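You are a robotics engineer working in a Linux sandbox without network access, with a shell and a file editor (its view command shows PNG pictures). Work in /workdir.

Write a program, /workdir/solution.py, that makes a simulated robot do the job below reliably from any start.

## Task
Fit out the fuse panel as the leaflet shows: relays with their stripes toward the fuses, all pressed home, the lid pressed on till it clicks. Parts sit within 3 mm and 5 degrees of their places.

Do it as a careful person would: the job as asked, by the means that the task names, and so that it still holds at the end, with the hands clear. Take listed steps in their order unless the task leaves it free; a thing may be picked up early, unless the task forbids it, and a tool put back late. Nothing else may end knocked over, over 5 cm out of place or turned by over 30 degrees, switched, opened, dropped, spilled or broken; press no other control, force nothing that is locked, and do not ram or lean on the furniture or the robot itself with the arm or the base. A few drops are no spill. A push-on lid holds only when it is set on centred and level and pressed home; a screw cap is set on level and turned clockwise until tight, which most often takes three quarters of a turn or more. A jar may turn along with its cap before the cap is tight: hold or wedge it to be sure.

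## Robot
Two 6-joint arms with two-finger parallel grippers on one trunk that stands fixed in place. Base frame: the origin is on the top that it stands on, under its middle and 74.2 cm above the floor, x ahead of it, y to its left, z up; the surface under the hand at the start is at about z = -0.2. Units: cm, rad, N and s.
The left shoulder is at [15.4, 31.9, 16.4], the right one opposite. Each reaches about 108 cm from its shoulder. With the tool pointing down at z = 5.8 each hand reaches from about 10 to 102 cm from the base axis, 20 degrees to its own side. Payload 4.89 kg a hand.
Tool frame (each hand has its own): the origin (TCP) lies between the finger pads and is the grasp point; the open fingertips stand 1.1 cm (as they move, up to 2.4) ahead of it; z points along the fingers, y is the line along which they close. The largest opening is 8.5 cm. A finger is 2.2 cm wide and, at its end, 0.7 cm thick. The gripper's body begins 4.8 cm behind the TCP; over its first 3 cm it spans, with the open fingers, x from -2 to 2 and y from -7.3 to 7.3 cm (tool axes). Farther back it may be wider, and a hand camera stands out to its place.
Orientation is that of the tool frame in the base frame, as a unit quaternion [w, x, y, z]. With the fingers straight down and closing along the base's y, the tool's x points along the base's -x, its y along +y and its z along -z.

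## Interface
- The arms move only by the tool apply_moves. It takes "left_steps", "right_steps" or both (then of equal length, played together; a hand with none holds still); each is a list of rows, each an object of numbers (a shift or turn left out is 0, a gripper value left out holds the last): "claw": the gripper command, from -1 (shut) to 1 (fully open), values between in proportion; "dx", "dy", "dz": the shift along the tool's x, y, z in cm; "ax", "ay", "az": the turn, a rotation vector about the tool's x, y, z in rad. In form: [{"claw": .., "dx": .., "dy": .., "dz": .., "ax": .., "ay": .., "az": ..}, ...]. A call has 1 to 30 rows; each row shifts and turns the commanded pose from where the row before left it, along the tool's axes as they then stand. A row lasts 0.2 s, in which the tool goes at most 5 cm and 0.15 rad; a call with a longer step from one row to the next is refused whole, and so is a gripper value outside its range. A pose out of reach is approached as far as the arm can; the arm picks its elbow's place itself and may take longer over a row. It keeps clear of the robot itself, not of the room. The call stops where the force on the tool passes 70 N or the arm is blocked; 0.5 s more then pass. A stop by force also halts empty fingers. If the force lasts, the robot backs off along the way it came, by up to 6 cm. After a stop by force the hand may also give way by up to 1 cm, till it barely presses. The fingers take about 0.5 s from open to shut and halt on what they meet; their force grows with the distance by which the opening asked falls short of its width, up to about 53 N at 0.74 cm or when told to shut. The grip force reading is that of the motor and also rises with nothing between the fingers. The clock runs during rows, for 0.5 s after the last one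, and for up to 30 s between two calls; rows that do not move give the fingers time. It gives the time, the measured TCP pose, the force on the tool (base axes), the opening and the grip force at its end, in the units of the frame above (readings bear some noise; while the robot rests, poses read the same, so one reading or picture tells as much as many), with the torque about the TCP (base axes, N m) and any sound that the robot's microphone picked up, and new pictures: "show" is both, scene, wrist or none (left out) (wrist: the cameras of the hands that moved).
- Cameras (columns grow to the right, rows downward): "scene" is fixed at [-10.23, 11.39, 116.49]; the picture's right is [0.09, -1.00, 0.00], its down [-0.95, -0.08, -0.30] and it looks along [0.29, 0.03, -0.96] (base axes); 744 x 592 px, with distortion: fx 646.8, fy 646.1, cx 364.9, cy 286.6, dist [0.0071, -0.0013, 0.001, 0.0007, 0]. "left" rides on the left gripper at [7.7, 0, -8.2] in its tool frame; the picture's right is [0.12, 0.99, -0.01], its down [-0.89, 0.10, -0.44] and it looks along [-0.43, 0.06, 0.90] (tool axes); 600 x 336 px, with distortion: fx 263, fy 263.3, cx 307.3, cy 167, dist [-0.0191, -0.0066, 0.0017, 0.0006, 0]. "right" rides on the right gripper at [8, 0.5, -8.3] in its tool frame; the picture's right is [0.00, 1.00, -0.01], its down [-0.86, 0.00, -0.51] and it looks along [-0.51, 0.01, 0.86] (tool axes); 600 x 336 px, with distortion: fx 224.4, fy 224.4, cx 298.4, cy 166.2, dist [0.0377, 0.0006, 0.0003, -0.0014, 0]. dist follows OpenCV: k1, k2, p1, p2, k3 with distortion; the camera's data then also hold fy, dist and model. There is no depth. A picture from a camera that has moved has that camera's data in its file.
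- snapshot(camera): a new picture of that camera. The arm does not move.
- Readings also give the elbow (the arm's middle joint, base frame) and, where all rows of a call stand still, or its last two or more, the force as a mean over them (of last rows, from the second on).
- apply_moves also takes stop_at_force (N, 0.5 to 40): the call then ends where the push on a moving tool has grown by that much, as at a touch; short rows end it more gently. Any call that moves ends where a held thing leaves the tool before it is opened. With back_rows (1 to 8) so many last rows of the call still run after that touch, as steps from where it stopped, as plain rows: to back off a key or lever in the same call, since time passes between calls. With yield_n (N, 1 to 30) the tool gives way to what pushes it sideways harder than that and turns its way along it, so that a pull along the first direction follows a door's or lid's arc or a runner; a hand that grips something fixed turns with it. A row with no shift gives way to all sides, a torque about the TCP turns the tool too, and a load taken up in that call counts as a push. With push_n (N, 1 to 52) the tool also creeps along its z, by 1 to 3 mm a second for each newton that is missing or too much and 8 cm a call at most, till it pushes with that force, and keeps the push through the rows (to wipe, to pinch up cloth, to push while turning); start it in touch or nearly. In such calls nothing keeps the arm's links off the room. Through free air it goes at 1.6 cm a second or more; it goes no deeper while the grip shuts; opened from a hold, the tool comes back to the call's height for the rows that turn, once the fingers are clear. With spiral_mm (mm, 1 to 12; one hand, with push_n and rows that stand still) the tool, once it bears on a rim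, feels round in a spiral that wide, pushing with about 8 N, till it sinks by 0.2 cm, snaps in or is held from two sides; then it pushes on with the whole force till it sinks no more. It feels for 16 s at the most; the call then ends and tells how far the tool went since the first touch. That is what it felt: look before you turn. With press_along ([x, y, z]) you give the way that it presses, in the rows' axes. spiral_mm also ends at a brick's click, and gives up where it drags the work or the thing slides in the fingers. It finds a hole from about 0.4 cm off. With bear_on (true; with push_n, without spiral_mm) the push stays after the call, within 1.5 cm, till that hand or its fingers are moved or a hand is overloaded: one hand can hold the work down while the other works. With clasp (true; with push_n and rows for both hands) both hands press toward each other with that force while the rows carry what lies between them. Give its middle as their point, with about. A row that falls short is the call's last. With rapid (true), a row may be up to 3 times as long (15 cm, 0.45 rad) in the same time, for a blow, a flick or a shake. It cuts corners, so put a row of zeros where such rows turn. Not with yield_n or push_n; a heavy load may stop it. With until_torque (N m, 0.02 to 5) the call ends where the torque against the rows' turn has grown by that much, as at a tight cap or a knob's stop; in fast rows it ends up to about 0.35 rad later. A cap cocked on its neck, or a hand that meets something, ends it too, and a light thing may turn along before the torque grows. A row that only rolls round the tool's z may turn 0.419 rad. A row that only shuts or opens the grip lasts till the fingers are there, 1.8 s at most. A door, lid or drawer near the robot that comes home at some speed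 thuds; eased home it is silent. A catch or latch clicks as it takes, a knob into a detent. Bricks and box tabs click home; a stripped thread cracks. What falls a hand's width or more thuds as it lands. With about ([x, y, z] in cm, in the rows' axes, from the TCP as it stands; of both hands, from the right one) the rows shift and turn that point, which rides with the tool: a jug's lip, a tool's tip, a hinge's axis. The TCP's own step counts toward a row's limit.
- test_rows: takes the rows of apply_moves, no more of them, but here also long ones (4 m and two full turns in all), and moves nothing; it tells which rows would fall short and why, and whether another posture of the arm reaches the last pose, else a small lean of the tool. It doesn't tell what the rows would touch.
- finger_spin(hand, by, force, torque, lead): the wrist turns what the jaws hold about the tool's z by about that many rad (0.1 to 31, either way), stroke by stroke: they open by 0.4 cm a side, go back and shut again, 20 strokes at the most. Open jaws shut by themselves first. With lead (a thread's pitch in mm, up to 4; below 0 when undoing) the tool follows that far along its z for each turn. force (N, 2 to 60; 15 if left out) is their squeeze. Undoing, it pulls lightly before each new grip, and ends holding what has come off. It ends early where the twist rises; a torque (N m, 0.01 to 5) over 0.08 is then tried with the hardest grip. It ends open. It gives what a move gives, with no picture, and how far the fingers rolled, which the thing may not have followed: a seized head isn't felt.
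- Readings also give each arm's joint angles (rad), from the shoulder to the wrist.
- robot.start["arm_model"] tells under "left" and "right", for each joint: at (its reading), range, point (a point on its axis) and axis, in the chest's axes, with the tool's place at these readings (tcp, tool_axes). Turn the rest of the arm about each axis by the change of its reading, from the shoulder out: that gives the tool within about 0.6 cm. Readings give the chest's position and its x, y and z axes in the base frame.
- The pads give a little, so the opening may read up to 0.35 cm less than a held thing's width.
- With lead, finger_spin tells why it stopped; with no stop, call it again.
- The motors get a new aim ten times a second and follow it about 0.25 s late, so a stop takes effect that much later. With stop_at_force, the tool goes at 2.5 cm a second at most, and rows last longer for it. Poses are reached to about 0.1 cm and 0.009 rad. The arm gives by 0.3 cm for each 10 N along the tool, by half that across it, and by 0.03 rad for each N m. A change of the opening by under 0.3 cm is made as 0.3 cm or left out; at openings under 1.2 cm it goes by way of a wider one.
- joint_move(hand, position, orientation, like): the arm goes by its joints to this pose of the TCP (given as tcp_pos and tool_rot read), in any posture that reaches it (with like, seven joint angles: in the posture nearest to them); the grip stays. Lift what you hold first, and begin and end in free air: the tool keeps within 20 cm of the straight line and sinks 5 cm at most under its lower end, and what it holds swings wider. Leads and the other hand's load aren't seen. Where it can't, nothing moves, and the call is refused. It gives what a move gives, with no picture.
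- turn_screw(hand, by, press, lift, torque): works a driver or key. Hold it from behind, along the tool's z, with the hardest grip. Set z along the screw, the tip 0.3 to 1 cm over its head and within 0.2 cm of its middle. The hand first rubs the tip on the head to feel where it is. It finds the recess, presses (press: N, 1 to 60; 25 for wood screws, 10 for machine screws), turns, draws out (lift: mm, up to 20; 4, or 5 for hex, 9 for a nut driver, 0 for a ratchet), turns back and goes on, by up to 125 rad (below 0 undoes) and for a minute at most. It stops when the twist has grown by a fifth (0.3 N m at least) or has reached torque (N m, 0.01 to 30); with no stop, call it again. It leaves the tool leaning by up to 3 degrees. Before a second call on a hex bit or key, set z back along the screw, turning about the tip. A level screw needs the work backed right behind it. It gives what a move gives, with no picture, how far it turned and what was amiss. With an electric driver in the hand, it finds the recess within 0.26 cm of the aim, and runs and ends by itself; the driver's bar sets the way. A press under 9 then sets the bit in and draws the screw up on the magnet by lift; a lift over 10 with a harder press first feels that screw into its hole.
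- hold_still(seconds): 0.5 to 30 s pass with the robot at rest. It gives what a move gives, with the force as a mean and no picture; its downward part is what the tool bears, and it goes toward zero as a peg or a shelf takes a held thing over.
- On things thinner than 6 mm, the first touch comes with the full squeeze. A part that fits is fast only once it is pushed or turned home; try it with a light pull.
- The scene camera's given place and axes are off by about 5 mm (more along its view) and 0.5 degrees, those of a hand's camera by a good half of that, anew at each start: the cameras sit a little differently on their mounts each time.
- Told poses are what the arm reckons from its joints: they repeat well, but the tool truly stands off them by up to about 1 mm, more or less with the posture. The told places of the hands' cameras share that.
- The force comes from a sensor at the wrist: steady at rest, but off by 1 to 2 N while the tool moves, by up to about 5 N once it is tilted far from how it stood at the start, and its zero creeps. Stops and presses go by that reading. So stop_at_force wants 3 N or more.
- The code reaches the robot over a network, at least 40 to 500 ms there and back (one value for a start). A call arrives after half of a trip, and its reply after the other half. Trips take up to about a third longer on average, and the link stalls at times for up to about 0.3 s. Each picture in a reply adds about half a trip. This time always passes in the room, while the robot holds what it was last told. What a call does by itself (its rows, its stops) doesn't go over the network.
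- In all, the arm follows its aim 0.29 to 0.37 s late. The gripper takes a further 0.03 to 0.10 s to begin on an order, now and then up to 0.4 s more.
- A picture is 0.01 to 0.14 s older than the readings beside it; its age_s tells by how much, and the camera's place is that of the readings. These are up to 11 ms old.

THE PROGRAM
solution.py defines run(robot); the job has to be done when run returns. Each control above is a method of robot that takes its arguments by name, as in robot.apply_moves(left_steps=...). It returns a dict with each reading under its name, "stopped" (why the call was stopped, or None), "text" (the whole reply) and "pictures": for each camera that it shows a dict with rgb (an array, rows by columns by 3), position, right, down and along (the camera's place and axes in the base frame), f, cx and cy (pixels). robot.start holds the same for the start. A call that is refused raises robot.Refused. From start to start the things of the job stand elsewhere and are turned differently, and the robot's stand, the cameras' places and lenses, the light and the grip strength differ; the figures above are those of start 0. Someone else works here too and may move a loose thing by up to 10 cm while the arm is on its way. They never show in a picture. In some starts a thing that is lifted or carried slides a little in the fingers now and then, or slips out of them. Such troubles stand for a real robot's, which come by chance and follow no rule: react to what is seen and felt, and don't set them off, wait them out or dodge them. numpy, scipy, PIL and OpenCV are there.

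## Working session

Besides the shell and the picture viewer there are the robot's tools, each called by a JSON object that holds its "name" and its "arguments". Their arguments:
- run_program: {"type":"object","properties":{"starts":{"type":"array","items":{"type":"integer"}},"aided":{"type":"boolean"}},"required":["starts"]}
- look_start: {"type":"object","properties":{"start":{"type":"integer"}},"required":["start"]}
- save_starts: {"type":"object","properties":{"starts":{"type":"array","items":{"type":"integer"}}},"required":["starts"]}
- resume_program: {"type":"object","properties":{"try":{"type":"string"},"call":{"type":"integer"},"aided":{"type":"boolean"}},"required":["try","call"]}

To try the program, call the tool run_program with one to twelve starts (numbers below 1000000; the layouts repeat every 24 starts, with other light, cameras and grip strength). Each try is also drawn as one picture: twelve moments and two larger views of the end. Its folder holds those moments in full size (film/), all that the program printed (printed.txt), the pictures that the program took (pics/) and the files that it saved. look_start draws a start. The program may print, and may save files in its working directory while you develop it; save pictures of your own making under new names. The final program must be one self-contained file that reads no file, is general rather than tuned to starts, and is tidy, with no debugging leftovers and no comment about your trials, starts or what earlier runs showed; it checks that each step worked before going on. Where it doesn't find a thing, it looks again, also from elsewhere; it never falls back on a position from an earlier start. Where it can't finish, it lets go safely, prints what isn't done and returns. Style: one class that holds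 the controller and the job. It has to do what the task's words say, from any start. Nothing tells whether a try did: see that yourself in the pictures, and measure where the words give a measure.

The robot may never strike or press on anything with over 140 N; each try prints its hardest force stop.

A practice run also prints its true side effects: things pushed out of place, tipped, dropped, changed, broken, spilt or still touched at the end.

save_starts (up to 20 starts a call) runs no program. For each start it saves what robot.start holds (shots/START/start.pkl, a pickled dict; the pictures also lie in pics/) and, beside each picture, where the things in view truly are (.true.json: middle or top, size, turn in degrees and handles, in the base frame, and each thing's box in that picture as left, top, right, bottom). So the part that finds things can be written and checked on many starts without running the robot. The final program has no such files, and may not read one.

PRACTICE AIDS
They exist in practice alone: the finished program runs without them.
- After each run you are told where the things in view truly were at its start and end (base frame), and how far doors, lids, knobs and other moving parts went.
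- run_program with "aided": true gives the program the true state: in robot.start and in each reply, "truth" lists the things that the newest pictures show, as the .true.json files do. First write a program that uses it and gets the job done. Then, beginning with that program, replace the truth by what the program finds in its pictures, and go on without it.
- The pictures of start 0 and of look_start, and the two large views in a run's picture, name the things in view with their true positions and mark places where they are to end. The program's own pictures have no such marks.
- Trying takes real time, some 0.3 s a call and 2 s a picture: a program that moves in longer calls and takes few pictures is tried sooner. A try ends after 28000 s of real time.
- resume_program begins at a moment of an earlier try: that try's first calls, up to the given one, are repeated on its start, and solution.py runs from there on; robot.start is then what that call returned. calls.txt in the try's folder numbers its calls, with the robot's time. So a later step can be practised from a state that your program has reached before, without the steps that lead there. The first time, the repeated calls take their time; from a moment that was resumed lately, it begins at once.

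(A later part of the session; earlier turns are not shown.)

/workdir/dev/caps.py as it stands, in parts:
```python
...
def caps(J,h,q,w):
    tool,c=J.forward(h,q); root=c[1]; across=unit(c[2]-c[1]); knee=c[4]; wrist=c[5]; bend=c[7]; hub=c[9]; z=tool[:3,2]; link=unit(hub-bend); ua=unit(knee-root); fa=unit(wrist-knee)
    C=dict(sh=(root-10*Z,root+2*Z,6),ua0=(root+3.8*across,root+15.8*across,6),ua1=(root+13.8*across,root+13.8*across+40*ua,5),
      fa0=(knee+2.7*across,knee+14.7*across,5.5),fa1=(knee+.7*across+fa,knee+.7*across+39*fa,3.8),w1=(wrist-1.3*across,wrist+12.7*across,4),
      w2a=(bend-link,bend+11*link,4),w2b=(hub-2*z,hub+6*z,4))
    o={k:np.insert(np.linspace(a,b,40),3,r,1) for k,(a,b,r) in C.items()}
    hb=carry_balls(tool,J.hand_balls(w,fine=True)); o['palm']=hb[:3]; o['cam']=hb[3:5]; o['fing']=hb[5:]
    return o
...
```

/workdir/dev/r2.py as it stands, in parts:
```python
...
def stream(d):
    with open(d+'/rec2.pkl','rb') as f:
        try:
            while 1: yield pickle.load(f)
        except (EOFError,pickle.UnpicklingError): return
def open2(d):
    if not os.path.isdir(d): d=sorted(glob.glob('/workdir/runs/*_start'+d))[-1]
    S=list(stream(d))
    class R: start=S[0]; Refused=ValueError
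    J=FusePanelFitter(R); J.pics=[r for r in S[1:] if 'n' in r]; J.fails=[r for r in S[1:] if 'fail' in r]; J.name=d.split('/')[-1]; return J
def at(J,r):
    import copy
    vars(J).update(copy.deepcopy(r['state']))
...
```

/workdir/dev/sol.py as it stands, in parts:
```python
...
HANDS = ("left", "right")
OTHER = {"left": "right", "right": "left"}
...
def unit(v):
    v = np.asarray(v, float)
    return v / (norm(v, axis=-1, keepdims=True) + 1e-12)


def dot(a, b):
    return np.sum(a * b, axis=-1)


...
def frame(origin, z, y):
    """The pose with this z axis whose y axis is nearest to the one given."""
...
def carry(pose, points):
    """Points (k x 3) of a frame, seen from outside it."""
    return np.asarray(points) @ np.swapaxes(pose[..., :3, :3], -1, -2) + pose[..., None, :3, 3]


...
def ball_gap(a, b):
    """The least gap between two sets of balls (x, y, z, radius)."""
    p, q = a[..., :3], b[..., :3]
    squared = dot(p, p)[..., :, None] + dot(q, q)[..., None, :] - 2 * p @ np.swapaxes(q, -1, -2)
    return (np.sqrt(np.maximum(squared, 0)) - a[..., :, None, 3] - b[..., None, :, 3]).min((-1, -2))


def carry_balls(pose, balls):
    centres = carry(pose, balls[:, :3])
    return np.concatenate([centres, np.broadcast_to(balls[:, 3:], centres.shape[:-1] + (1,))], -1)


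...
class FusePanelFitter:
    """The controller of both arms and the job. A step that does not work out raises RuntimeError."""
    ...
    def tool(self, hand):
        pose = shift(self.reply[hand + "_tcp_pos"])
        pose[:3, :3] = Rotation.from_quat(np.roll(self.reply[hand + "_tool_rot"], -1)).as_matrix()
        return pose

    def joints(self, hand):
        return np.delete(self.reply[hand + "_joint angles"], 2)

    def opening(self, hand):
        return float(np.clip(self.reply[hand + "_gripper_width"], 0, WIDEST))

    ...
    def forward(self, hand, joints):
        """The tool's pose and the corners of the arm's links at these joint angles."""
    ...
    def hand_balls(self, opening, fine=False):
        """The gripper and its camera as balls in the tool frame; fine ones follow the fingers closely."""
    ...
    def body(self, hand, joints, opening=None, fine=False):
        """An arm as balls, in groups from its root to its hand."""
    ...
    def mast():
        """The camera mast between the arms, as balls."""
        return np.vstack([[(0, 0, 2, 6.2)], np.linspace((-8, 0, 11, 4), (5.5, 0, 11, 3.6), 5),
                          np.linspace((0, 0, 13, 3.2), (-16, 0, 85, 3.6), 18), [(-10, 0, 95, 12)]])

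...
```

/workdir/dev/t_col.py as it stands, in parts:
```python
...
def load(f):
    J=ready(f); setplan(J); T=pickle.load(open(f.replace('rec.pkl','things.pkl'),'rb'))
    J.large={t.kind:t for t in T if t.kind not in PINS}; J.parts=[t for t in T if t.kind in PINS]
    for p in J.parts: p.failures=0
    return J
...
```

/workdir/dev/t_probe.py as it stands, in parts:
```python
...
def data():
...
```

```bash
cd /workdir; cat > dev/t_probe2.py <<'E'
import sys,re; sys.path.insert(0,'/workdir/dev')
from t_probe import *
import matplotlib; matplotlib.use('Agg')
E
python3 -c "import matplotlib" ; cat > dev/t_probe2.py <<'E'
import sys,re; sys.path.insert(0,'/workdir/dev')
from t_probe import *
np.set_printoptions(precision=2,suppress=True,linewidth=220)
D=data(); J=D[0]['J']
print({k:(np.round(v,2).tolist() if k in('point','axis','at','tcp') else '') for k,v in J.robot.start['arm_model']['left'].items()})
print(D[3]['text'][:400])
for cat in (1,0):
    S=[r for r in D if r['k']==cat and r['why']]
    P=np.array([r['P'] for r in S]); C=np.array([r['J'].forward(r['h'] if cat else OTHER[r['h']],r['q'] if cat else r['other'])[1] for r in S]); W=np.array([r['w'] for r in S])
    root=C[:,1]; ac=unit(C[:,2]-root); ua=unit(C[:,4]-root)
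    s=np.linspace(0,1,30)[:,None,None]
    def seg(a,b,r): return np.insert(np.moveaxis(a+(b-a)*s,0,1),3,r,-1)
    def f(v,mode):
        R=np.concatenate([seg(root-v[0]*Z,root+v[1]*Z,v[2]),seg(root+3*ac,root+v[3]*ac,v[4]),seg(root+v[5]*ac,root+v[6]*ac+40*ua,v[7])],1)
        if mode=='cap': H=seg(P[:,:3,3]-v[8]*P[:,:3,2],P[:,:3,3]-24*P[:,:3,2],4)
        else: H=np.array([carry_balls(p,np.delete(J.hand_balls({'open':8.5,'shut':0,'now':w}[mode],True),[3,4],0)) for p,w in zip(P,W)])
        return ball_gap(H,R)
    for mode in ('cap','open','shut','now'):
        v0=np.array([10,2,8,16,8,14,14,7,3.]); fit=least_squares(lambda v:np.r_[f(v,mode),0.01*(v-v0)],v0,loss='soft_l1',f_scale=.2,diff_step=1e-3); e=f(fit.x,mode)
        print(cat,mode,fit.x,np.percentile(e,(0,5,25,75,95,100)))
E
python3 dev/t_probe2.py
```

```text
{'at': [-0.75, -0.11, 0.0, 1.84, 1.73, 1.57, -0.75], 'range': '', 'point': [[6.0, 42.0, 0.0], [15.44, 31.94, 0.0], [15.44, 31.94, 0.0], [3.04, 38.26, 42.24], [31.25, 64.73, 35.9], [39.94, 55.47, 35.9], [47.23, 62.31, 25.9]], 'axis': [[0.0, 0.0, -1.0], [-0.68, 0.73, 0.0], [0.0, 0.0, 0.0], [-0.68, 0.73, 0.0], [0.68, -0.73, 0.0], [0.73, 0.68, -0.0], [0.0, -0.0, 1.0]], 'slides': '', 'tcp': [47.22, 62.32, 11.7], 'tool_axes': ''}
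every row is in reach
1 cap [21.69  2.15 10.16 13.75 10.24 14.32  3.11  9.8   3.83] [-3.55 -2.41 -0.78  0.57  2.04  4.33]
1 open [13.31  3.32  7.54 13.85  8.42 12.49 13.89  8.18  3.  ] [-3.39 -1.88 -0.64  0.54  2.86  5.98]
1 shut [38.92  0.54  9.52 14.54  8.89 16.71 13.07  6.86  3.  ] [-2.79 -1.38 -0.54  0.76  2.75  5.52]
1 now [13.79  0.    8.66 14.11  8.51 15.63 12.13  7.28  3.  ] [-2.85 -1.17 -0.33  0.4   2.97  5.9 ]
0 cap [10.    2.    8.   16.38  8.35 13.18 14.16 10.08  4.45] [-5.58 -2.71 -0.92  0.94  3.13  4.62]
0 open [10.    2.    8.   14.32  8.38 17.96 26.19  3.28  3.  ] [-4.09 -2.32 -0.87  1.36  4.42  9.43]
0 shut [10.    2.    8.   13.63  9.63 16.43 19.79  6.5   3.  ] [-5.04 -2.3  -0.8   1.07  3.6   6.42]
0 now [10.    2.    8.   13.19  9.23 15.58 19.13  6.33  3.  ] [-4.44 -1.89 -0.41  1.03  4.26  6.74]Traceback (most recent call last):
  File "<string>", line 1, in <module>
    import matplotlib
ModuleNotFoundError: No module named 'matplotlib'
```

```bash
cd /workdir; cat > dev/t_probe3.py <<'E'
import sys,re; sys.path.insert(0,'/workdir/dev')
from t_probe import *
np.set_printoptions(precision=2,suppress=True,linewidth=220)
D=data()
for r in [r for r in D if r['why']][::45]: print(r['k'],r['text'][27:200])
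print(Counter(re.search(r'short by ([\d.]+)',r['text'])[1] for r in D if r['why']).most_common(8))
E
python3 dev/t_probe3.py
```

```text
0 : row 17, 18, 19, 20, 21, 22, 23, 24, 25, 26, 27, 28, 29, 30 (row 17: the arm would meet the other arm; short by 0.3 cm and 0.0 rad; no clear posture reaches the last pose f
6 : row 16, 17, 18, 19, 20, 21, 22, 23, 24, 25, 26, 27, 28, 29, 30 (row 16: the arm would meet the other arm; short by 0.4 cm and 0.0 rad; no clear posture reaches the last po
1 : row 29, 30 (row 29: the arm would meet the robot's body; short by 0.3 cm and 0.0 rad; no clear posture reaches the last pose from here; it does with the tool turned by [-0
7  row 25, 26, 27, 28, 29, 30 (row 25: the arm would meet the other arm; short by 0.4 cm and 0.0 rad; no clear posture reaches the last pose from here; it does with the tool t
1  row 25, 26, 27, 28, 29, 30 (row 25: the arm would meet the robot's body; short by 0.4 cm and 0.0 rad; no clear posture reaches the last pose from here; it does with the too
0  row 19, 20, 21, 22, 23, 24, 25, 26, 27, 28, 29, 30 (row 19: the arm would meet the other arm; short by 0.5 cm and 0.0 rad; no clear posture reaches the last pose from here)
1 : row 28, 29, 30 (row 28: the arm would meet the robot's body; short by 0.4 cm and 0.0 rad; no clear posture reaches the last pose from here; it does with the tool turned by
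1 : row 25, 26, 27, 28, 29, 30 (row 25: the arm would meet the robot's body; short by 0.3 cm and 0.0 rad; no clear posture reaches the last pose from here; it does with the to
0 : row 26, 27, 28, 29, 30 (row 26: the arm would meet the other arm; short by 0.5 cm and 0.0 rad; no clear posture reaches the last pose from here; it does with the tool turn
1  row 29, 30 (row 29: the arm would meet the robot's body; short by 0.4 cm and 0.0 rad; no clear posture reaches the last pose from here; it does with the tool turned by [-0.
1  row 25, 26, 27, 28, 29, 30 (row 25: the arm would meet the robot's body; short by 0.5 cm and 0.0 rad; no clear posture reaches the last pose from here; it does with the too
0  row 16, 17, 18, 19, 20, 21, 22, 23, 24, 25, 26, 27, 28, 29, 30 (row 16: the arm would meet the other arm; short by 0.3 cm and 0.0 rad; no clear posture reaches the last pos
[('0.4', 162), ('0.6', 148), ('0.5', 131), ('0.3', 94)]
```

```bash
cd /workdir; cat > dev/t_probe3.py <<'E'
import sys,re; sys.path.insert(0,'/workdir/dev')
from t_probe import *
np.set_printoptions(precision=1,suppress=True,linewidth=220)
D=data(); rows=[]
for r in D:
    if r['k'] not in (0,1) or not r['why']: continue
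    J,h=r['J'],r['h']; own=r['k']==1; a=caps(J,h,r['q'],r['w']); o=a if own else caps(J,OTHER[h],r['other'],r['w'])
    c=J.forward(h if own else OTHER[h],r['q'] if own else r['other'])[1]; F=frame(c[1],c[4]-c[1],c[2]-c[1])
    H=np.vstack([a['palm'],a['fing'],a['w2b']]); R=np.vstack([o['sh'],o['ua0'],o['ua1']])
    d=norm(H[:,None,:3]-R[:,:3],axis=-1)-H[:,3:]-R[:,3]; i,j=np.unravel_index(d.argmin(),d.shape); n=unit(H[i,:3]-R[j,:3])
    rows.append((d.min(),r['k'],r['w'],ball_gap(a['cam'],R),*carry(inv(r['P']),[H[i,:3]-n*H[i,3]])[0],*(-n@r['P'][:3,:3]),*carry(inv(F),[R[j,:3]+n*R[j,3]])[0]))
rows=np.array(rows); np.save('/workdir/tmp/rows.npy',rows)
im=np.full((700,1500,3),255,np.uint8)
for v in rows:
    col=tuple(int(x) for x in cv2.applyColorMap(np.uint8([[np.clip(v[0]/5,0,1)*255]]),cv2.COLORMAP_JET)[0,0])
    for (ox,oy,a,b) in ((200,150,v[4],-v[6]),(500,150,v[5],-v[6]),(850,550,v[10],-v[12]),(1150,550,v[11],-v[12]),(200,600,v[4],v[5])):
        cv2.circle(im,(int(ox+a*13),int(oy+b*13)),3,col,-1 if v[1] else 1)
cv2.imwrite('/workdir/tmp/a.png',im)
for w in (1.5,4.5,8.5):
  for k in (0,1):
    s=(abs(rows[:,2]-w)<.5)&(rows[:,1]==k); print(w,k,s.sum(),np.percentile(rows[s,0],(0,10,50,90,100)))
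print(rows[np.argsort(-rows[:,0])[:14]])
E
python3 dev/t_probe3.py
```

```text
1.5 0 46 [0.  0.7 1.9 5.8 9.9]
1.5 1 70 [-0.3  1.2  2.3  3.2  7.2]
4.5 0 61 [-0.   0.6  2.4  5.9  9.8]
4.5 1 145 [-0.2  1.3  2.3  3.2  7.5]
8.5 0 45 [-0.4  0.3  2.2  4.7  8.5]
8.5 1 73 [-0.3  1.3  2.3  4.5  8.4]
[[  9.9   0.    1.5   2.9   4.1   0.4  -9.9   1.    0.1   0.2  -4.4  16.2  36. ]
 [  9.8   0.    4.5   2.8   4.2  -0.3 -12.9   1.   -0.1   0.    0.6  18.8  36. ]
 [  9.8   0.    4.5   3.6   4.    1.3 -13.1   0.9   0.3  -0.    1.4  18.6  37.9]
 [  8.5   0.    8.5   3.2   1.1  -4.4   1.    0.9   0.1   0.4   0.8  18.7  22.7]
 [  8.4   1.    8.5   1.6   4.1   1.  -10.3   1.    0.2   0.1  -5.   12.1  -3.3]
 [  7.6   1.    8.5   1.    4.   -1.   -9.8   1.   -0.2   0.2  -5.2  17.1  -2.8]
 [  7.5   1.    4.5   0.7   4.    0.5  -9.4   0.9   0.1   0.3   5.2  13.9  -3. ]
 [  7.4   0.    1.5   1.1   3.4  -2.  -26.3   0.9  -0.5  -0.   -4.2  16.4  21.6]
 [  7.3   1.    8.5   0.6   3.9  -0.2  -9.2   0.9  -0.    0.3  -5.3  15.4  -2.8]
 [  7.3   1.    4.5   0.6   3.9  -0.5  -9.2   0.9  -0.1   0.3  -5.3  11.8  -2.9]
 [  7.2   1.    1.5   0.5   3.9   0.4  -9.2   0.9   0.1   0.3   5.3  11.5  -2.9]
 [  7.2   1.    8.5   1.    1.4   6.8  -4.2   0.9   0.4  -0.   -4.1   5.   -4.4]
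 [  7.1   0.    1.5   0.8   2.    1.7  -1.9   1.    0.2   0.   -2.1  21.4   0.5]
 [  6.9   1.    4.5   0.8   3.7   1.9  -9.9   0.9   0.4   0.2   4.9  13.4  -3.4]]
```

View /workdir/tmp/a.png

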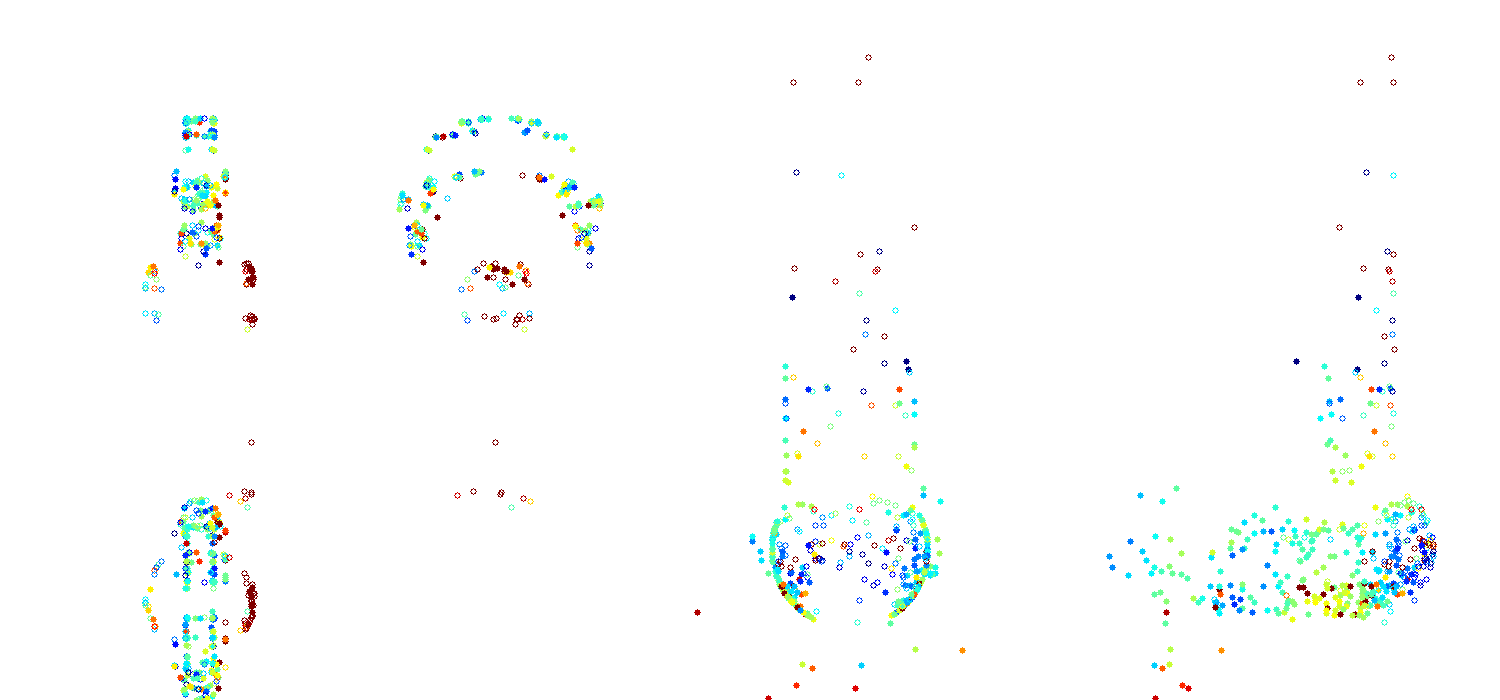

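```bash
cd /workdir; cat > dev/t_probe2.py <<'E'
import sys,re; sys.path.insert(0,'/workdir/dev')
from t_probe import *
np.set_printoptions(precision=2,suppress=True,linewidth=220)
D=data(); J=D[0]['J']
S=[r for r in D if r['k'] in (0,1) and r['why']]; K=np.array([r['k'] for r in S])
C=np.array([r['J'].forward(r['h'] if r['k'] else OTHER[r['h']],r['q'] if r['k'] else r['other'])[1] for r in S])
H=np.array([carry_balls(r['P'],J.hand_balls(r['w'],True)) for r in S])
root=C[:,1,None]; ac=unit(C[:,2,None]-root); ua=unit(C[:,4,None]-root)
def cyl(p,o,ax,a,b,r):
    t=dot(p-o,ax); rad=norm(p-o-t[...,None]*ax,axis=-1)-r; t=np.maximum(a-t,t-b)
    return np.hypot(np.maximum(t,0),np.maximum(rad,0))+np.minimum(np.maximum(t,rad),0)
def f(v,full=False):
    p=H[...,:3]; R=H[...,3].copy(); R[:,3]+=v[8]; R[:,:2]+=v[9]
    d=np.stack([cyl(p,root,Z,-v[0],v[1],v[2]),cyl(p,root,ac,0,v[3],v[4]),cyl(p,root+v[5]*ac,ua,0,42,v[6]),cyl(p,root,Z,-17,-6,v[7])],-1)-R[...,None]-v[10]
    return d if full else d.min((1,2))
v0=np.array([7,6,6,20,6,13.8,5.5,6,0,0,2.]); fit=least_squares(lambda v:np.r_[f(v),0.1*(v-v0)],v0,loss='soft_l1',f_scale=.2,diff_step=1e-3); e=f(fit.x); d=f(fit.x,True)
print(fit.x)
for k in (0,1):
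  for part in range(4):
    s=(K==k)&(d.min(1).argmin(1)==part)
    if s.any(): print(k,part,s.sum(),np.percentile(e[s],(0,5,25,75,95,100)))
for i in np.argsort(-abs(e))[:14]:
    j=d[i].min(1).argmin(); F=frame(C[i,1],ua[i,0],ac[i,0]); print(K[i],'%.1f'%e[i],j,carry(inv(F),[H[i,j,:3]])[0],H[i,j,:3],S[i]['P'][:3,3])
E
python3 dev/t_probe2.py
```

```text
[ 7.    4.07  1.91 15.35  2.97 14.84  1.87  4.02 -1.36  1.18  5.39]
0 1 62 [-0.85 -0.78 -0.18  0.37  0.74  1.27]
0 2 90 [-3.37 -2.98 -0.81  0.22  0.79  1.79]
1 0 11 [-0.94 -0.64 -0.17  0.13  0.36  0.58]
1 1 233 [-1.53 -0.85 -0.27  0.25  0.64  0.95]
1 2 31 [-2.95 -2.54 -0.38  0.4   0.55  0.76]
1 3 13 [-1.76 -1.29 -0.65  0.76  1.11  1.13]
0 -3.4 23 [ 2.62 17.92 14.32] [ 17.15 -27.75  30.73] [ 21.64 -28.96  28.82]
0 -3.3 79 [ 1.26 18.75 17.67] [  4.94 -22.65  33.43] [  8.44 -21.77  33.83]
0 -3.2 30 [ 2.39 18.55 22.98] [ 15.44 -25.07  38.8 ] [ 19.75 -21.88  38.57]
0 -3.2 1 [ 2.54 23.95 16.83] [ 20.84 -22.89  33.06] [ 18.22 -22.48  22.8 ]
0 -3.2 98 [ 1.15 19.15 12.21] [ 6.57 22.14 27.47] [ 6.5  20.75 29.36]
1 -2.9 79 [ 4.35 15.87 13.87] [-10.24 -42.09  30.53] [-11.02 -39.67  31.72]
1 -2.9 91 [-4.37 16.01 19.44] [ 5.11 26.01 36.31] [ 7.35 21.96 38.29]
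0 -2.8 9 [-5.45 17.57 29.18] [ 6.45 23.76 45.67] [12.66 25.9  40.19]
0 -2.4 3 [-3.32 20.08 14.46] [ 14.8  -22.21  28.81] [ 18.03 -12.56  21.26]
0 -2.3 1 [ 7.66 21.76 18.37] [ 22.28 -27.55  36.28] [ 23.85 -33.5   27.65]
0 -2.2 1 [ 9.41 19.33 25.98] [  9.75 -23.03  44.03] [ 10.02 -23.35  33.44]
1 -2.2 6 [-4.7  19.44 12.37] [-7.21 27.02 28.81] [-10.45  22.83  28.87]
1 -2.1 23 [-2.15 19.65 12.44] [27.67 41.99 25.11] [29.36 45.2  25.15]
0 -2.1 1 [-7.71 22.1  28.79] [ 9.98 20.11 46.08] [ 7.45 17.49 36.13]
```

```bash
cd /workdir; cat > dev/t_probe2.py <<'E'
import sys,re; sys.path.insert(0,'/workdir/dev')
from t_probe import *
np.set_printoptions(precision=1,suppress=True,linewidth=220)
D=[r for r in data() if r['why']]
for s in '24 32 37 38 43 44 46'.split():
    S=[r for r in stream('/workdir/runs/015_start'+s) if 'picture' not in r]
    class R: start=S[0]; Refused=ValueError
    J=FusePanelFitter(R)
    for r in S[1:]:
        if 'short' not in r['fail'] and 'met something' not in r['fail']: continue
        at(J,r); h='right' if 'right' in r['fail'] else 'left' if 'left' in r['fail'] else min(HANDS,key=lambda h:J.tool(h)[2,3])
        if J.tool(h)[0,3]<38: D.append(dict(J=J,h=h,q=J.joints(h),other=J.joints(OTHER[h]),w=J.opening(h)))
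pickle.dump([{k:r[k] for k in ('h','q','other','w')} for r in D],open('/workdir/tmp/bound.pkl','wb'))
E
python3 dev/t_probe2.py; cat > dev/t_bound.py <<'E'
import sys,re; sys.path.insert(0,'/workdir/dev')
from r2 import *
np.set_printoptions(precision=1,suppress=True,linewidth=220)
class R: start=next(stream('/workdir/runs/015_start24')); Refused=ValueError
J=FusePanelFitter(R); by={}
for r in pickle.load(open('/workdir/tmp/bound.pkl','rb')):
    a=J.body(r['h'],r['q'],r['w']); o=J.body(OTHER[r['h']],r['other'],r['w'])
    def parts(a): return dict(base=a.root[:3],lump=a.root[3:7],tube=a.root[7:],fore=a.forearm,wr=np.vstack([a.knuckle,a.wrist]),palm=a.hand[:3],cam=a.hand[3:5],fing=a.hand[5:])
    A,O=parts(a),parts(o)
    g=min([(ball_gap(A[i],O[j]),i,j) for i in A for j in O]+[(ball_gap(A[i],A[j]),i,j) for i in ('wr','palm','cam','fing') for j in ('base','lump','tube')]+[(ball_gap(a.all,J.mast())+1,'all','mast')])
    by.setdefault(tuple(sorted(g[1:])),[]).append(g[0])
for k,v in sorted(by.items()): print(k,len(v),np.percentile(v,(0,25,50,75,95,100)))
E
python3 dev/t_bound.py
```

```text
('all', 'mast') 10 [-0.3 -0.1  0.4  0.7  1.1  1.2]
('base', 'cam') 1 [1.5 1.5 1.5 1.5 1.5 1.5]
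('base', 'fing') 69 [0.3 1.4 1.7 2.1 2.7 2.9]
('base', 'palm') 4 [3.  3.  3.  3.1 3.2 3.2]
('cam', 'fore') 2 [0.6 1.2 1.7 2.2 2.6 2.7]
('cam', 'lump') 64 [-1.4 -0.4 -0.2  0.3  1.   3.2]
('cam', 'tube') 16 [-0.8  0.3  0.8  1.6  2.8  3.1]
('cam', 'wr') 1 [-1.5 -1.5 -1.5 -1.5 -1.5 -1.5]
('fing', 'fore') 5 [-0.4  0.2  0.8  1.3  1.7  1.8]
('fing', 'lump') 291 [-0.5  0.6  1.   1.4  2.3  3.3]
('fing', 'tube') 34 [-0.6  0.9  1.8  2.2  2.7  3.3]
('fing', 'wr') 12 [-1.  -0.7 -0.4  0.   0.9  1.5]
('fore', 'wr') 13 [0.1 0.7 1.6 2.9 3.2 3.6]
('lump', 'palm') 19 [1.2 1.8 2.3 2.8 3.9 4.2]
('lump', 'wr') 18 [-0.5  0.1  0.3  0.6  1.   1. ]
('palm', 'tube') 3 [1.1 1.4 1.6 1.8 1.9 1.9]
('tube', 'wr') 34 [-1.2 -0.1  0.9  1.4  3.2  3.8]
```

```bash
cd /workdir; sed -n 1,62p runs/015_start43/log.txt | cut -c1-200
```

```text
   0    0 get_bearings  call 0 pic 0
  24   14  calibrate right pics[2, 3, 4, 5] -> None
  47   27  calibrate left pics[7, 8, 9, 10] -> None
  50   30  survey  call 27 pic 12
  92   56   note_large lid pics[12, 13, 14, 15, 16, 17, 18, 19, 20, 21, 22, 23] -> lid[ 47.5 -21.6   5. ] q0.58 
  92   57   note_large fuse holder pics[12, 13, 14, 15, 16, 17, 18, 19, 20, 21, 22, 23] -> fuse holder[28.7 34.   0.5] q0.78 
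  92   58   note_large relay holder pics[12, 13, 14, 15, 16, 17, 18, 19, 20, 21, 22, 23] -> relay holder[ 32.1 -17.1   0.5] q0.73 
  92   69   note_parts pics[12, 13, 14, 15, 16, 17, 18, 19, 20, 21, 22, 23] [26.77  6.17  3.3 ] 99 -> [fuse[44.5 32.1 -0. ] q0.82 h8, fuse[12.2 30.3 -0. ] q0.86 h-134, fuse[35.5 21.2 -0. ] q0.77 h26]+
  92   69 fit_seat (0, 0) call 53 pic 24
 109   79  note_parts pics[24, 25] [18.27 -3.58  0.88] 8 -> [relay[18.3 -3.7  0.9] q0.69 L0.46]
 109   81  plan_grasp relay[18.3 -3.7  0.9] q0.69 L0.46 -> left c0.9 o4.4
 109   81  pick_up relay[18.3 -3.7  0.9] q0.69 L0.46 left c0.9 o4.4 call 57 pic 26
 124   89  hand_over left (0, 0) call 63 pic 27
 124   89   plan_meeting left (0, 0) -> c3.5 [45.  7. 12.]
 134  100   measure_grip left pics[27, 28] [ 0. -0.  0.] [-0.  0. -0.]
 134  100   plan_meeting left (0, 0) -> c-8.3 [45.  7. 12.]
 144  107   measure_grip right pics[29, 30] [ 0. -0. -0.] [-0.  0.  0.]
 144  107  plug_in right (0, 0) call 74 pic 31
 155  115   measure_grip right pics[31] [-0. -0. -0.] [-0. -0. -0.]
 161  122    *call 83 right {'push_n': 32, 'spiral_mm': 4} it sank and bears again, or is held from two sides; the comm snap [29.4, 13.79, 6.92] F [-0.2, -1.0, 2.7] w 2.6 [[-0.03, -0.02, -0.76]]
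 165  122   feel_in right [29.4  13.83  5.65] 1.09 -> True
 169  124 fit_seat (0, 1) call 85 pic 32
 176  129  note_parts pics[32, 33] [ 15.91 -18.54   0.88] 8 -> [relay[ 15.9 -18.6   0.9] q0.82 h-105]
 176  130  plan_grasp relay[ 15.9 -18.6   0.9] q0.82 h-105 -> left c0.9 o4.4
 176  130  pick_up relay[ 15.9 -18.6   0.9] q0.82 h-105 left c0.9 o4.4 call 89 pic 34
 196  140  hand_over left (0, 1) call 97 pic 35
 196  140   plan_meeting left (0, 1) -> c3.6 [ 21. -20.  15.]
 204  147   measure_grip left pics[35, 36] [ 0.  0. -0.] [-0.  0. -0.]
 204  147   plan_meeting left (0, 1) -> c-7.8 [ 21. -20.  15.]
 213  155   measure_grip right pics[37, 38] [-0. -0. -0.] [-0. -0.  0.]
 213  155  plug_in right (0, 1) call 109 pic 39
 226  164   measure_grip right pics[39] [-0.  0. -0.] [-0.  0.  0.]
 229  169    *call 116 right {'push_n': 32, 'spiral_mm': 4} the force on the tool passed its limit at 70 N (the readings None [30.0, 10.25, 7.79] F [0.3, 0.4, 0.2] w 2.6 [[-0.01, -0.23, -0.14]]
 233  169   feel_in right [30.02 10.33  5.65] 1.09 -> False
 248  179   measure_grip right pics[40, 41] [ 0. -0.  0.] [-0. -0. -0.]
 257  189    *call 128 right {'push_n': 32, 'spiral_mm': 4} it sank and bears again, or is held from two sides; the comm snap [30.01, 10.35, 6.83] F [-0.8, 1.2, 2.6] w 2.6 [[0.01, -0.05, -0.98]]
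 262  189   feel_in right [30.02 10.33  5.65] 1.09 -> True
 265  191 fit_seat (0, 2) call 130 pic 42
 273  196  note_parts pics[42, 43] [ 31.69 -16.99   2.75] 8 -> [relay[ 31.7 -17.1   2.7] q0.80 L0.84]
 273  197  plan_grasp relay[ 31.7 -17.1   2.7] q0.80 L0.84 -> right c0.5 o4.4
 273  197  pick_up relay[ 31.7 -17.1   2.7] q0.80 L0.84 right c0.5 o4.4 call 134 pic 44
 285  203  plug_in right (0, 2) call 139 pic 45
 290  208   measure_grip right pics[45] [ 0. -0. -0.] [-0. -0.  0.]
 293  211    *call 146 right {'stop_at_force': 6} the force on the tool changed by as much as was asked; the c None [30.63, 6.9, 11.36] F [0.5, 0.3, 1.4] w 2.64 []
 295  211   feel_in right [30.63  6.84  5.65] 1.09 -> False
 301  217   measure_grip right pics[46, 47] [ 0. -0. -0.] [-0.  0.  0.]
 304  220    *call 153 right {'stop_at_force': 6} the force on the tool changed by as much as was asked; the c None [30.65, 6.81, 11.31] F [1.4, 0.1, 1.0] w 2.6 []
 306  220   feel_in right [30.63  6.84  5.65] 1.09 -> False
 312  226   measure_grip right pics[48, 49] [0. 0. 0.] [ 0.  0. -0.]
 316  230    *call 161 right {'stop_at_force': 6} the force on the tool changed by as much as was asked; the c None [30.61, 6.83, 11.33] F [0.8, 0.3, 0.6] w 2.6 []
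 318  230   feel_in right [30.63  6.84  5.65] 1.09 -> False
 320  231   !! plug_in the relay does not go into its socket call 162 pic 50
 320  231 set_down right call 162 pic 50
 332  239 fit_seat (0, 2) call 168 pic 50
 339  244  note_parts pics[50, 51] [ 21.19 -12.06   0.88] 8 -> [relay[ 21.2 -12.1   0.9] q0.77 L0.83]
 339  245  plan_grasp relay[ 21.2 -12.1   0.9] q0.77 L0.83 -> right c0.5 o4.4
 339  245  pick_up relay[ 21.2 -12.1   0.9] q0.77 L0.83 right c0.5 o4.4 call 172 pic 52
 343  247   !! pick_up the relay is no longer where it was call 175 pic 53
 343  247 fit_seat (0, 2) call 175 pic 53
 353  253  note_parts pics[53, 54] [ 21.17 -12.12   0.88] 8 -> []
 363  261  note_parts pics[55, 56, 57] [ 21.17 -12.12  -0.43] 22 -> [relay[ 30.9 -12.6   0.9] q0.84 L0.85, relay[39.3 -6.8  1.8] q0.79 L0.87]
 375  268  note_parts pics[58, 59] [ 30.94 -12.59   0.88] 8 -> [relay[ 31.  -12.5   0.9] q0.86 L0.87]
```

```bash
cd /workdir; cat > dev/show.py <<'E'
import sys; sys.path.insert(0,'/workdir/dev')
from r2 import *
d=sys.argv[1]
if not os.path.isdir(d): d=sorted(glob.glob('/workdir/runs/*_start'+d))[-1]
N=[int(a) for a in sys.argv[2:]]; ims={}
for r in stream(d):
    if r.get('n') in N:
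        im=cv2.imdecode(r['picture']['rgb'],1)[...,::-1].copy(); cv2.putText(im,'%d %s'%(r['n'],r['hand']),(5,20),0,.6,(0,255,0),2); ims[r['n']]=im
        if len(ims)==len(N): break
L=[ims[n] for n in N if n in ims]; c=min(len(L),3 if len(L)>4 else 2); L+=[0*L[0]]*(-len(L)%c)
cv2.imwrite('/workdir/tmp/a.png',np.vstack([np.hstack(L[i:i+c]) for i in range(0,len(L),c)]))
E
python3 dev/show.py 43 42 43 44 45 47 49
```

```text
(no output)
```

View /workdir/tmp/a.png

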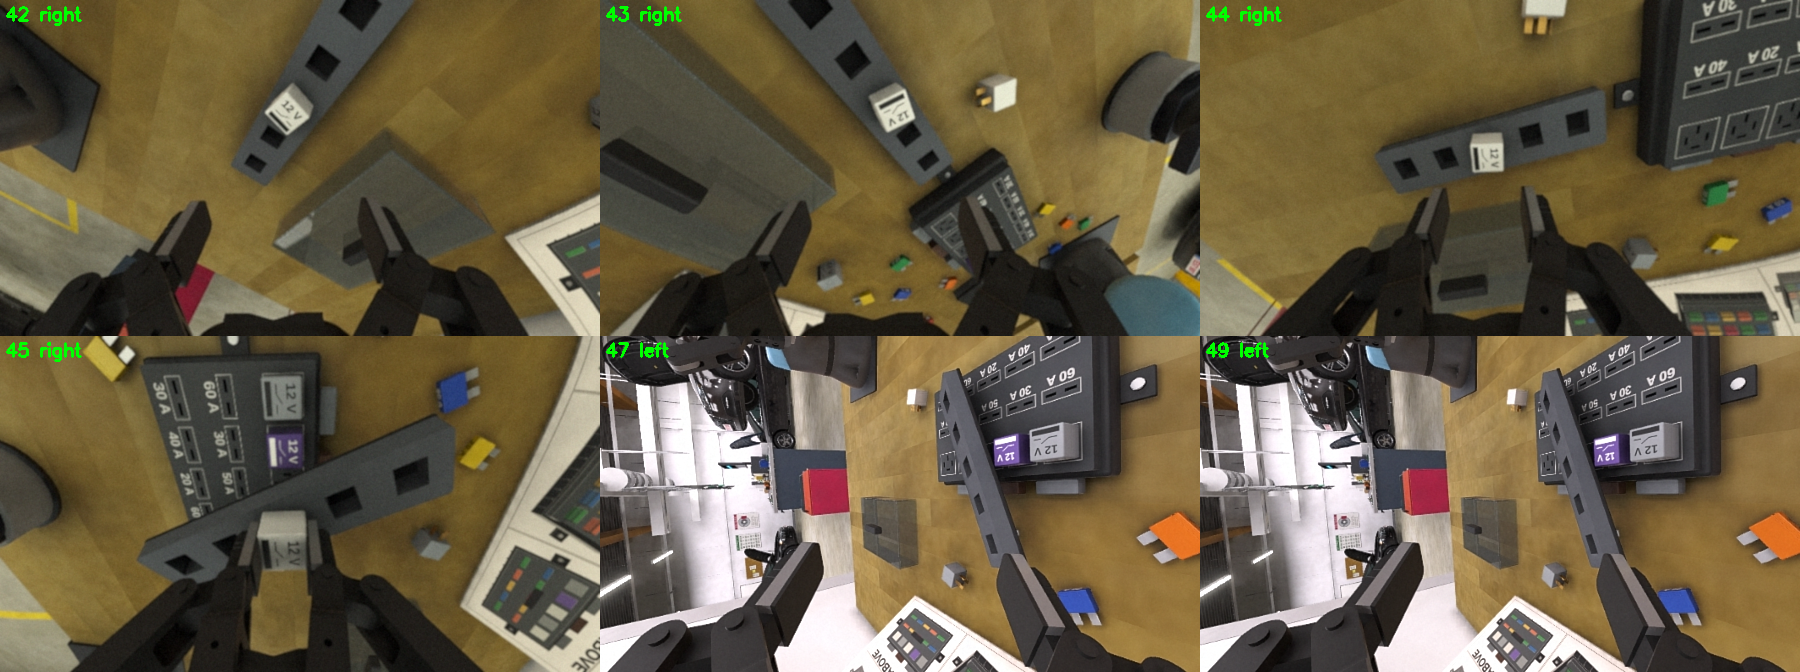

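```bash
cd /workdir; grep -h "passed its limit" runs/015_*/log.txt runs/014*/log.txt | sed 's/the force on the tool passed its//' | cut -c1-170; echo; grep -B7 -A3 '!! hand_over the jaws' runs/015_start24/log.txt | cut -c1-150; grep -B16 '!! plug_in' runs/015_start44/log.txt | cut -c1-190;  grep -B14 -A6 '!! plug_in' runs/015_start38/log.txt | cut -c1-190
```

```text
 198  140    *call 82 right {'push_n': 52}  limit at 70 N (the readings snap [31.33, 12.1, 7.98] F [-1.5, -0.7, 3.0] w 0.0 []
 303  209    *call 122 right {'push_n': 52}  limit at 88 N (the readings snap [31.32, 8.46, 7.97] F [-0.7, -1.5, 3.2] w 0.0 []
 419  286    *call 174 left {'push_n': 52}  limit at 92 N (the readings snap [31.19, 4.74, 7.94] F [-2.0, -0.9, 3.8] w 0.0 []
 598  409    *call 255 right {'push_n': 52}  limit at 93 N (the readings snap [30.92, -2.48, 7.99] F [-0.6, 0.1, 1.7] w 0.0 []
 282  191    *call 115 right {'push_n': 52}  limit at 70 N (the readings snap [34.58, -10.58, 8.19] F [-0.4, 0.3, 1.3] w 0.0 []
 452  337    *call 220 left {'push_n': 32, 'spiral_mm': 4}  limit at 81 N (the readings None [30.99, -0.14, 8.19] F [-0.8, 0.0, 0.0] w 2.6 [[-0.05, 0.02, -0.13]]
 633  463    *call 305 right {'push_n': 52}  limit at 70 N (the readings snap [28.38, 7.71, 8.13] F [-2.1, -0.1, 1.6] w 0.0 []
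 797  580    *call 386 left {'push_n': 52}  limit at 75 N (the readings snap [26.89, 0.63, 8.05] F [-2.7, 2.7, 6.0] w 0.0 []
 710  509    *call 361 right {'push_n': 52}  limit at 89 N (the readings snap [24.99, -7.74, 8.14] F [-1.1, 0.4, 1.6] w 0.0 []
 838  597    *call 425 left {'push_n': 52}  limit at 80 N (the readings snap [25.74, -11.39, 8.1] F [-0.3, -0.7, 2.5] w 0.0 []
 971  688    *call 491 left {'push_n': 52}  limit at 70 N (the readings snap [26.7, -15.06, 8.09] F [0.3, 0.0, 2.3] w 0.0 []
1041  735    *call 526 right {'push_n': 52}  limit at 70 N (the readings snap [27.58, -18.56, 8.15] F [-0.9, 0.1, 3.3] w 0.0 []
1116  786    *call 559 right {'push_n': 52}  limit at 98 N (the readings snap [20.39, -5.06, 8.16] F [0.0, 0.3, 0.4] w 0.0 []
1295  907    *call 642 right {'push_n': 52}  limit at 87 N (the readings snap [21.28, -8.73, 8.15] F [0.4, -0.5, 0.5] w 0.0 []
1500 1043    *call 747 right {'push_n': 52}  limit at 109 N (the reading snap [22.94, -15.84, 8.15] F [0.1, 1.1, 0.3] w 0.0 []
 229  169    *call 116 right {'push_n': 32, 'spiral_mm': 4}  limit at 70 N (the readings None [30.0, 10.25, 7.79] F [0.3, 0.4, 0.2] w 2.6 [[-0.01, -0.23, -0.14]]
4182 3064    *call 2155 left {'push_n': 32, 'spiral_mm': 4}  limit at 70 N (the readings None [21.94, 9.77, 7.61] F [-0.5, 1.5, 0.7] w 0.84 [[-0.02, 0.36, -0.14]]
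4191 3070  *call 2158 left {'stop_at_force': 6}  limit at 70 N (the readings None [42.94, 26.78, 4.05] F [-2.2, 1.1, 1.5] w 0.84 []
 815  587    *call 394 left {'push_n': 52}  limit at 70 N (the readings snap [28.14, 13.57, 7.81] F [-2.5, 0.7, 2.9] w 0.0 []
 250  185    *call 126 right {'push_n': 52}  limit at 70 N (the readings snap [27.14, 12.39, 7.97] F [0.1, -0.4, 0.5] w 0.0 []
 327  241    *call 167 left {'push_n': 52}  limit at 95 N (the readings snap [27.97, 8.61, 8.01] F [-0.2, 0.4, 2.6] w 0.0 []
 407  299    *call 205 left {'push_n': 52}  limit at 95 N (the readings snap [28.5, 5.01, 8.02] F [-0.5, 0.2, 3.0] w 0.0 []
 488  355    *call 244 left {'push_n': 52}  limit at 92 N (the readings snap [29.1, 1.37, 8.01] F [-0.1, -0.1, 3.3] w 0.0 []

 335  243  note_parts pics[48, 49] [18.23 -7.24  1.28] 8 -> [relay[18.2 -7.3  1.3] q0.76 L0.52]
 335  244  plan_grasp relay[18.2 -7.3  1.3] q0.76 L0.52 -> right c2.9 o4.6
 335  244  pick_up relay[18.2 -7.3  1.3] q0.76 L0.52 right c2.9 o4.6 call 155 pic 50
 352  254  hand_over right (0, 3) call 162 pic 51
 352  254   plan_meeting right (0, 3) -> c3.4 [45. 29. 13.]
 366  264   measure_grip right pics[51, 52] [-0.  0.  0.] [ 0. -0. -0.]
 366  264   plan_meeting right (0, 3) -> c-8.3 [45. 29. 13.]
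 379  272   !! hand_over the jaws did not close on the relay call 178 pic 53
 382  274 set_down right call 179 pic 53
 396  284 fit_seat (0, 3) call 185 pic 53
 403  288  note_parts pics[53, 54] [43.3  -3.42  1.55] 8 -> [relay[43.3 -3.4  1.3] q0.75 L0.63]
--
 472  338  note_parts pics[61, 62] [35.04 -7.57  1.28] 8 -> [relay[35.  -7.6  1.3] q0.72 L0.24]
 472  340  plan_grasp relay[35.  -7.6  1.3] q0.72 L0.24 -> right c4.3 o3.4
 472  340  pick_up relay[35.  -7.6  1.3] q0.72 L0.24 right c4.3 o3.4 call 221 pic 63
 486  347  hand_over right (0, 4) call 227 pic 64
 486  348   plan_meeting right (0, 4) -> c3.1 [45. 24. 12.]
 498  356   measure_grip right pics[64, 65] [0. 0. 0.] [-0.  0. -0.]
 498  356   plan_meeting right (0, 4) -> c-8.0 [45. 24. 12.]
 507  361   !! hand_over the jaws did not close on the relay call 237 pic 66
 509  363 set_down right call 238 pic 66
 515  369  *call 242 right {'stop_at_force': 6} the force on the tool changed by as much as was asked; the c None [42.38, -6.42, 3.96] F [0.5, 0.1, 0.
 522  370 fit_seat (0, 4) call 244 pic 66
 105   85  pick_up relay[  9.1 -20.8   1. ] q0.70 L0.15 left c0.7 o4.4 call 57 pic 26
 122   94  hand_over left (0, 0) call 65 pic 27
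 122   94   plan_meeting left (0, 0) -> c4.1 [44. -0. 14.]
 138  109   measure_grip left pics[27, 28] [ 0. -0. -0.] [ 0.   -0.   -1.57]
 138  109   plan_meeting left (0, 0) -> c-7.8 [44. -0. 14.]
 150  120   measure_grip right pics[29, 30] [-0. -0. -0.] [-0. -0. -0.]
 150  120  plug_in right (0, 0) call 78 pic 31
 157  125   measure_grip right pics[31] [0. 0. 0.] [ 0. -0. -0.]
 161  140    *call 83 right {'push_n': 32, 'spiral_mm': 4}  None [33.0, 19.72, 8.4] F [-0.4, -2.8, 9.4] w 2.69 [[-0.04, -0.54, -0.04]]
 178  140   feel_in right [33.04 20.27  5.91] 1.10 -> False
 189  149   measure_grip right pics[32, 33] [ 0.13 -0.    0.48] [0.   0.18 0.  ]
 200  163    *call 95 right {'push_n': 32, 'spiral_mm': 4}  None [32.34, 19.82, 8.46] F [1.8, -3.3, 8.0] w 2.64 [[-0.66, -0.58, -0.01]]
 208  163   feel_in right [33.04 20.27  5.91] 1.10 -> False
 221  173   measure_grip right pics[34, 35] [-0. -0.  0.] [-0. -0. -0.]
 230  185    *call 105 right {'push_n': 32, 'spiral_mm': 4}  None [32.43, 19.37, 8.46] F [2.4, 0.2, 6.2] w 2.64 [[-0.63, -0.97, 0.0]]
 238  185   feel_in right [33.04 20.27  5.91] 1.10 -> False
 240  186   !! plug_in the relay does not go into its socket call 106 pic 36
1159  815   measure_grip left pics[145, 146] [ 0. -0. -0.] [-0.  0. -0.]
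1159  815   plan_meeting left (2, 1) -> c-8.5 [37. 19. 14.]
1171  823   measure_grip right pics[147, 148] [0. 0. 0.] [-0.  0. -0.]
1171  823  plug_in right (2, 1) call 588 pic 149
1176  827   measure_grip right pics[149] [-0.14 -0.   -0.05] [-0.    0.28 -0.  ]
1183  838    *call 596 right {'push_n': 32, 'spiral_mm': 4} it sank and bears again, or is held from two sides; the comm None [21.44, -9.32, 8.13] F [0.0, 0.2, -1.1] w 0.88 [[0.21, -0.16, -0
1195  838   feel_in right [21.14 -8.75  5.75] 1.24 -> False
1204  845   measure_grip right pics[150, 151] [0.08 0.   0.34] [ 0.   -0.54  0.  ]
1212  859    *call 608 right {'push_n': 32, 'spiral_mm': 4} it sank and bears again, or is held from two sides; the comm None [21.32, -8.99, 7.67] F [0.7, -1.2, 0.6] w 0.88 [[0.26, -0.5, -0.
1225  859   feel_in right [21.14 -8.75  5.75] 1.24 -> True
1230  863    *call 612 right {'stop_at_force': 6} the force on the tool changed by as much as was asked; the c None [21.09, -8.78, 9.22] F [0.0, 0.4, -0.7] w 0.0 []
1232  865    *call 613 right {'push_n': 52}  None [21.49, -8.63, 9.1] F [1.1, -5.5, 51.7] w 0.0 []
1236  867    *call 614 right {'push_n': 5}  None [21.19, -8.72, 9.18] F [0.4, 0.8, 5.8] w 0.0 []
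1239  868   press_on right [21.14 -8.75  5.75] -> False
1239  868   !! plug_in the fuse did not go home call 615 pic 152
1239  868 fit_seat (2, 1) call 615 pic 152
1248  874  note_parts pics[152, 153, 154] [21.14 -8.75 -0.25] 22 -> [fuse[39.5 -0.9  0.2] q0.71 h-135, fuse[21.5 -9.6  5.7] q0.62 h17]
1256  880  note_parts pics[155, 156] [21.52 -9.65  5.7 ] 8 -> [fuse[21.5 -9.6  5.6] q0.63 h17]
1256  885  plan_grasp fuse[21.5 -9.6  5.6] q0.63 h17 -> right c0.6 o2.7
1256  885  pick_up fuse[21.5 -9.6  5.6] q0.63 h17 right c0.6 o2.7 call 625 pic 157
1277  895  plug_in right (2, 1) call 633 pic 158
```

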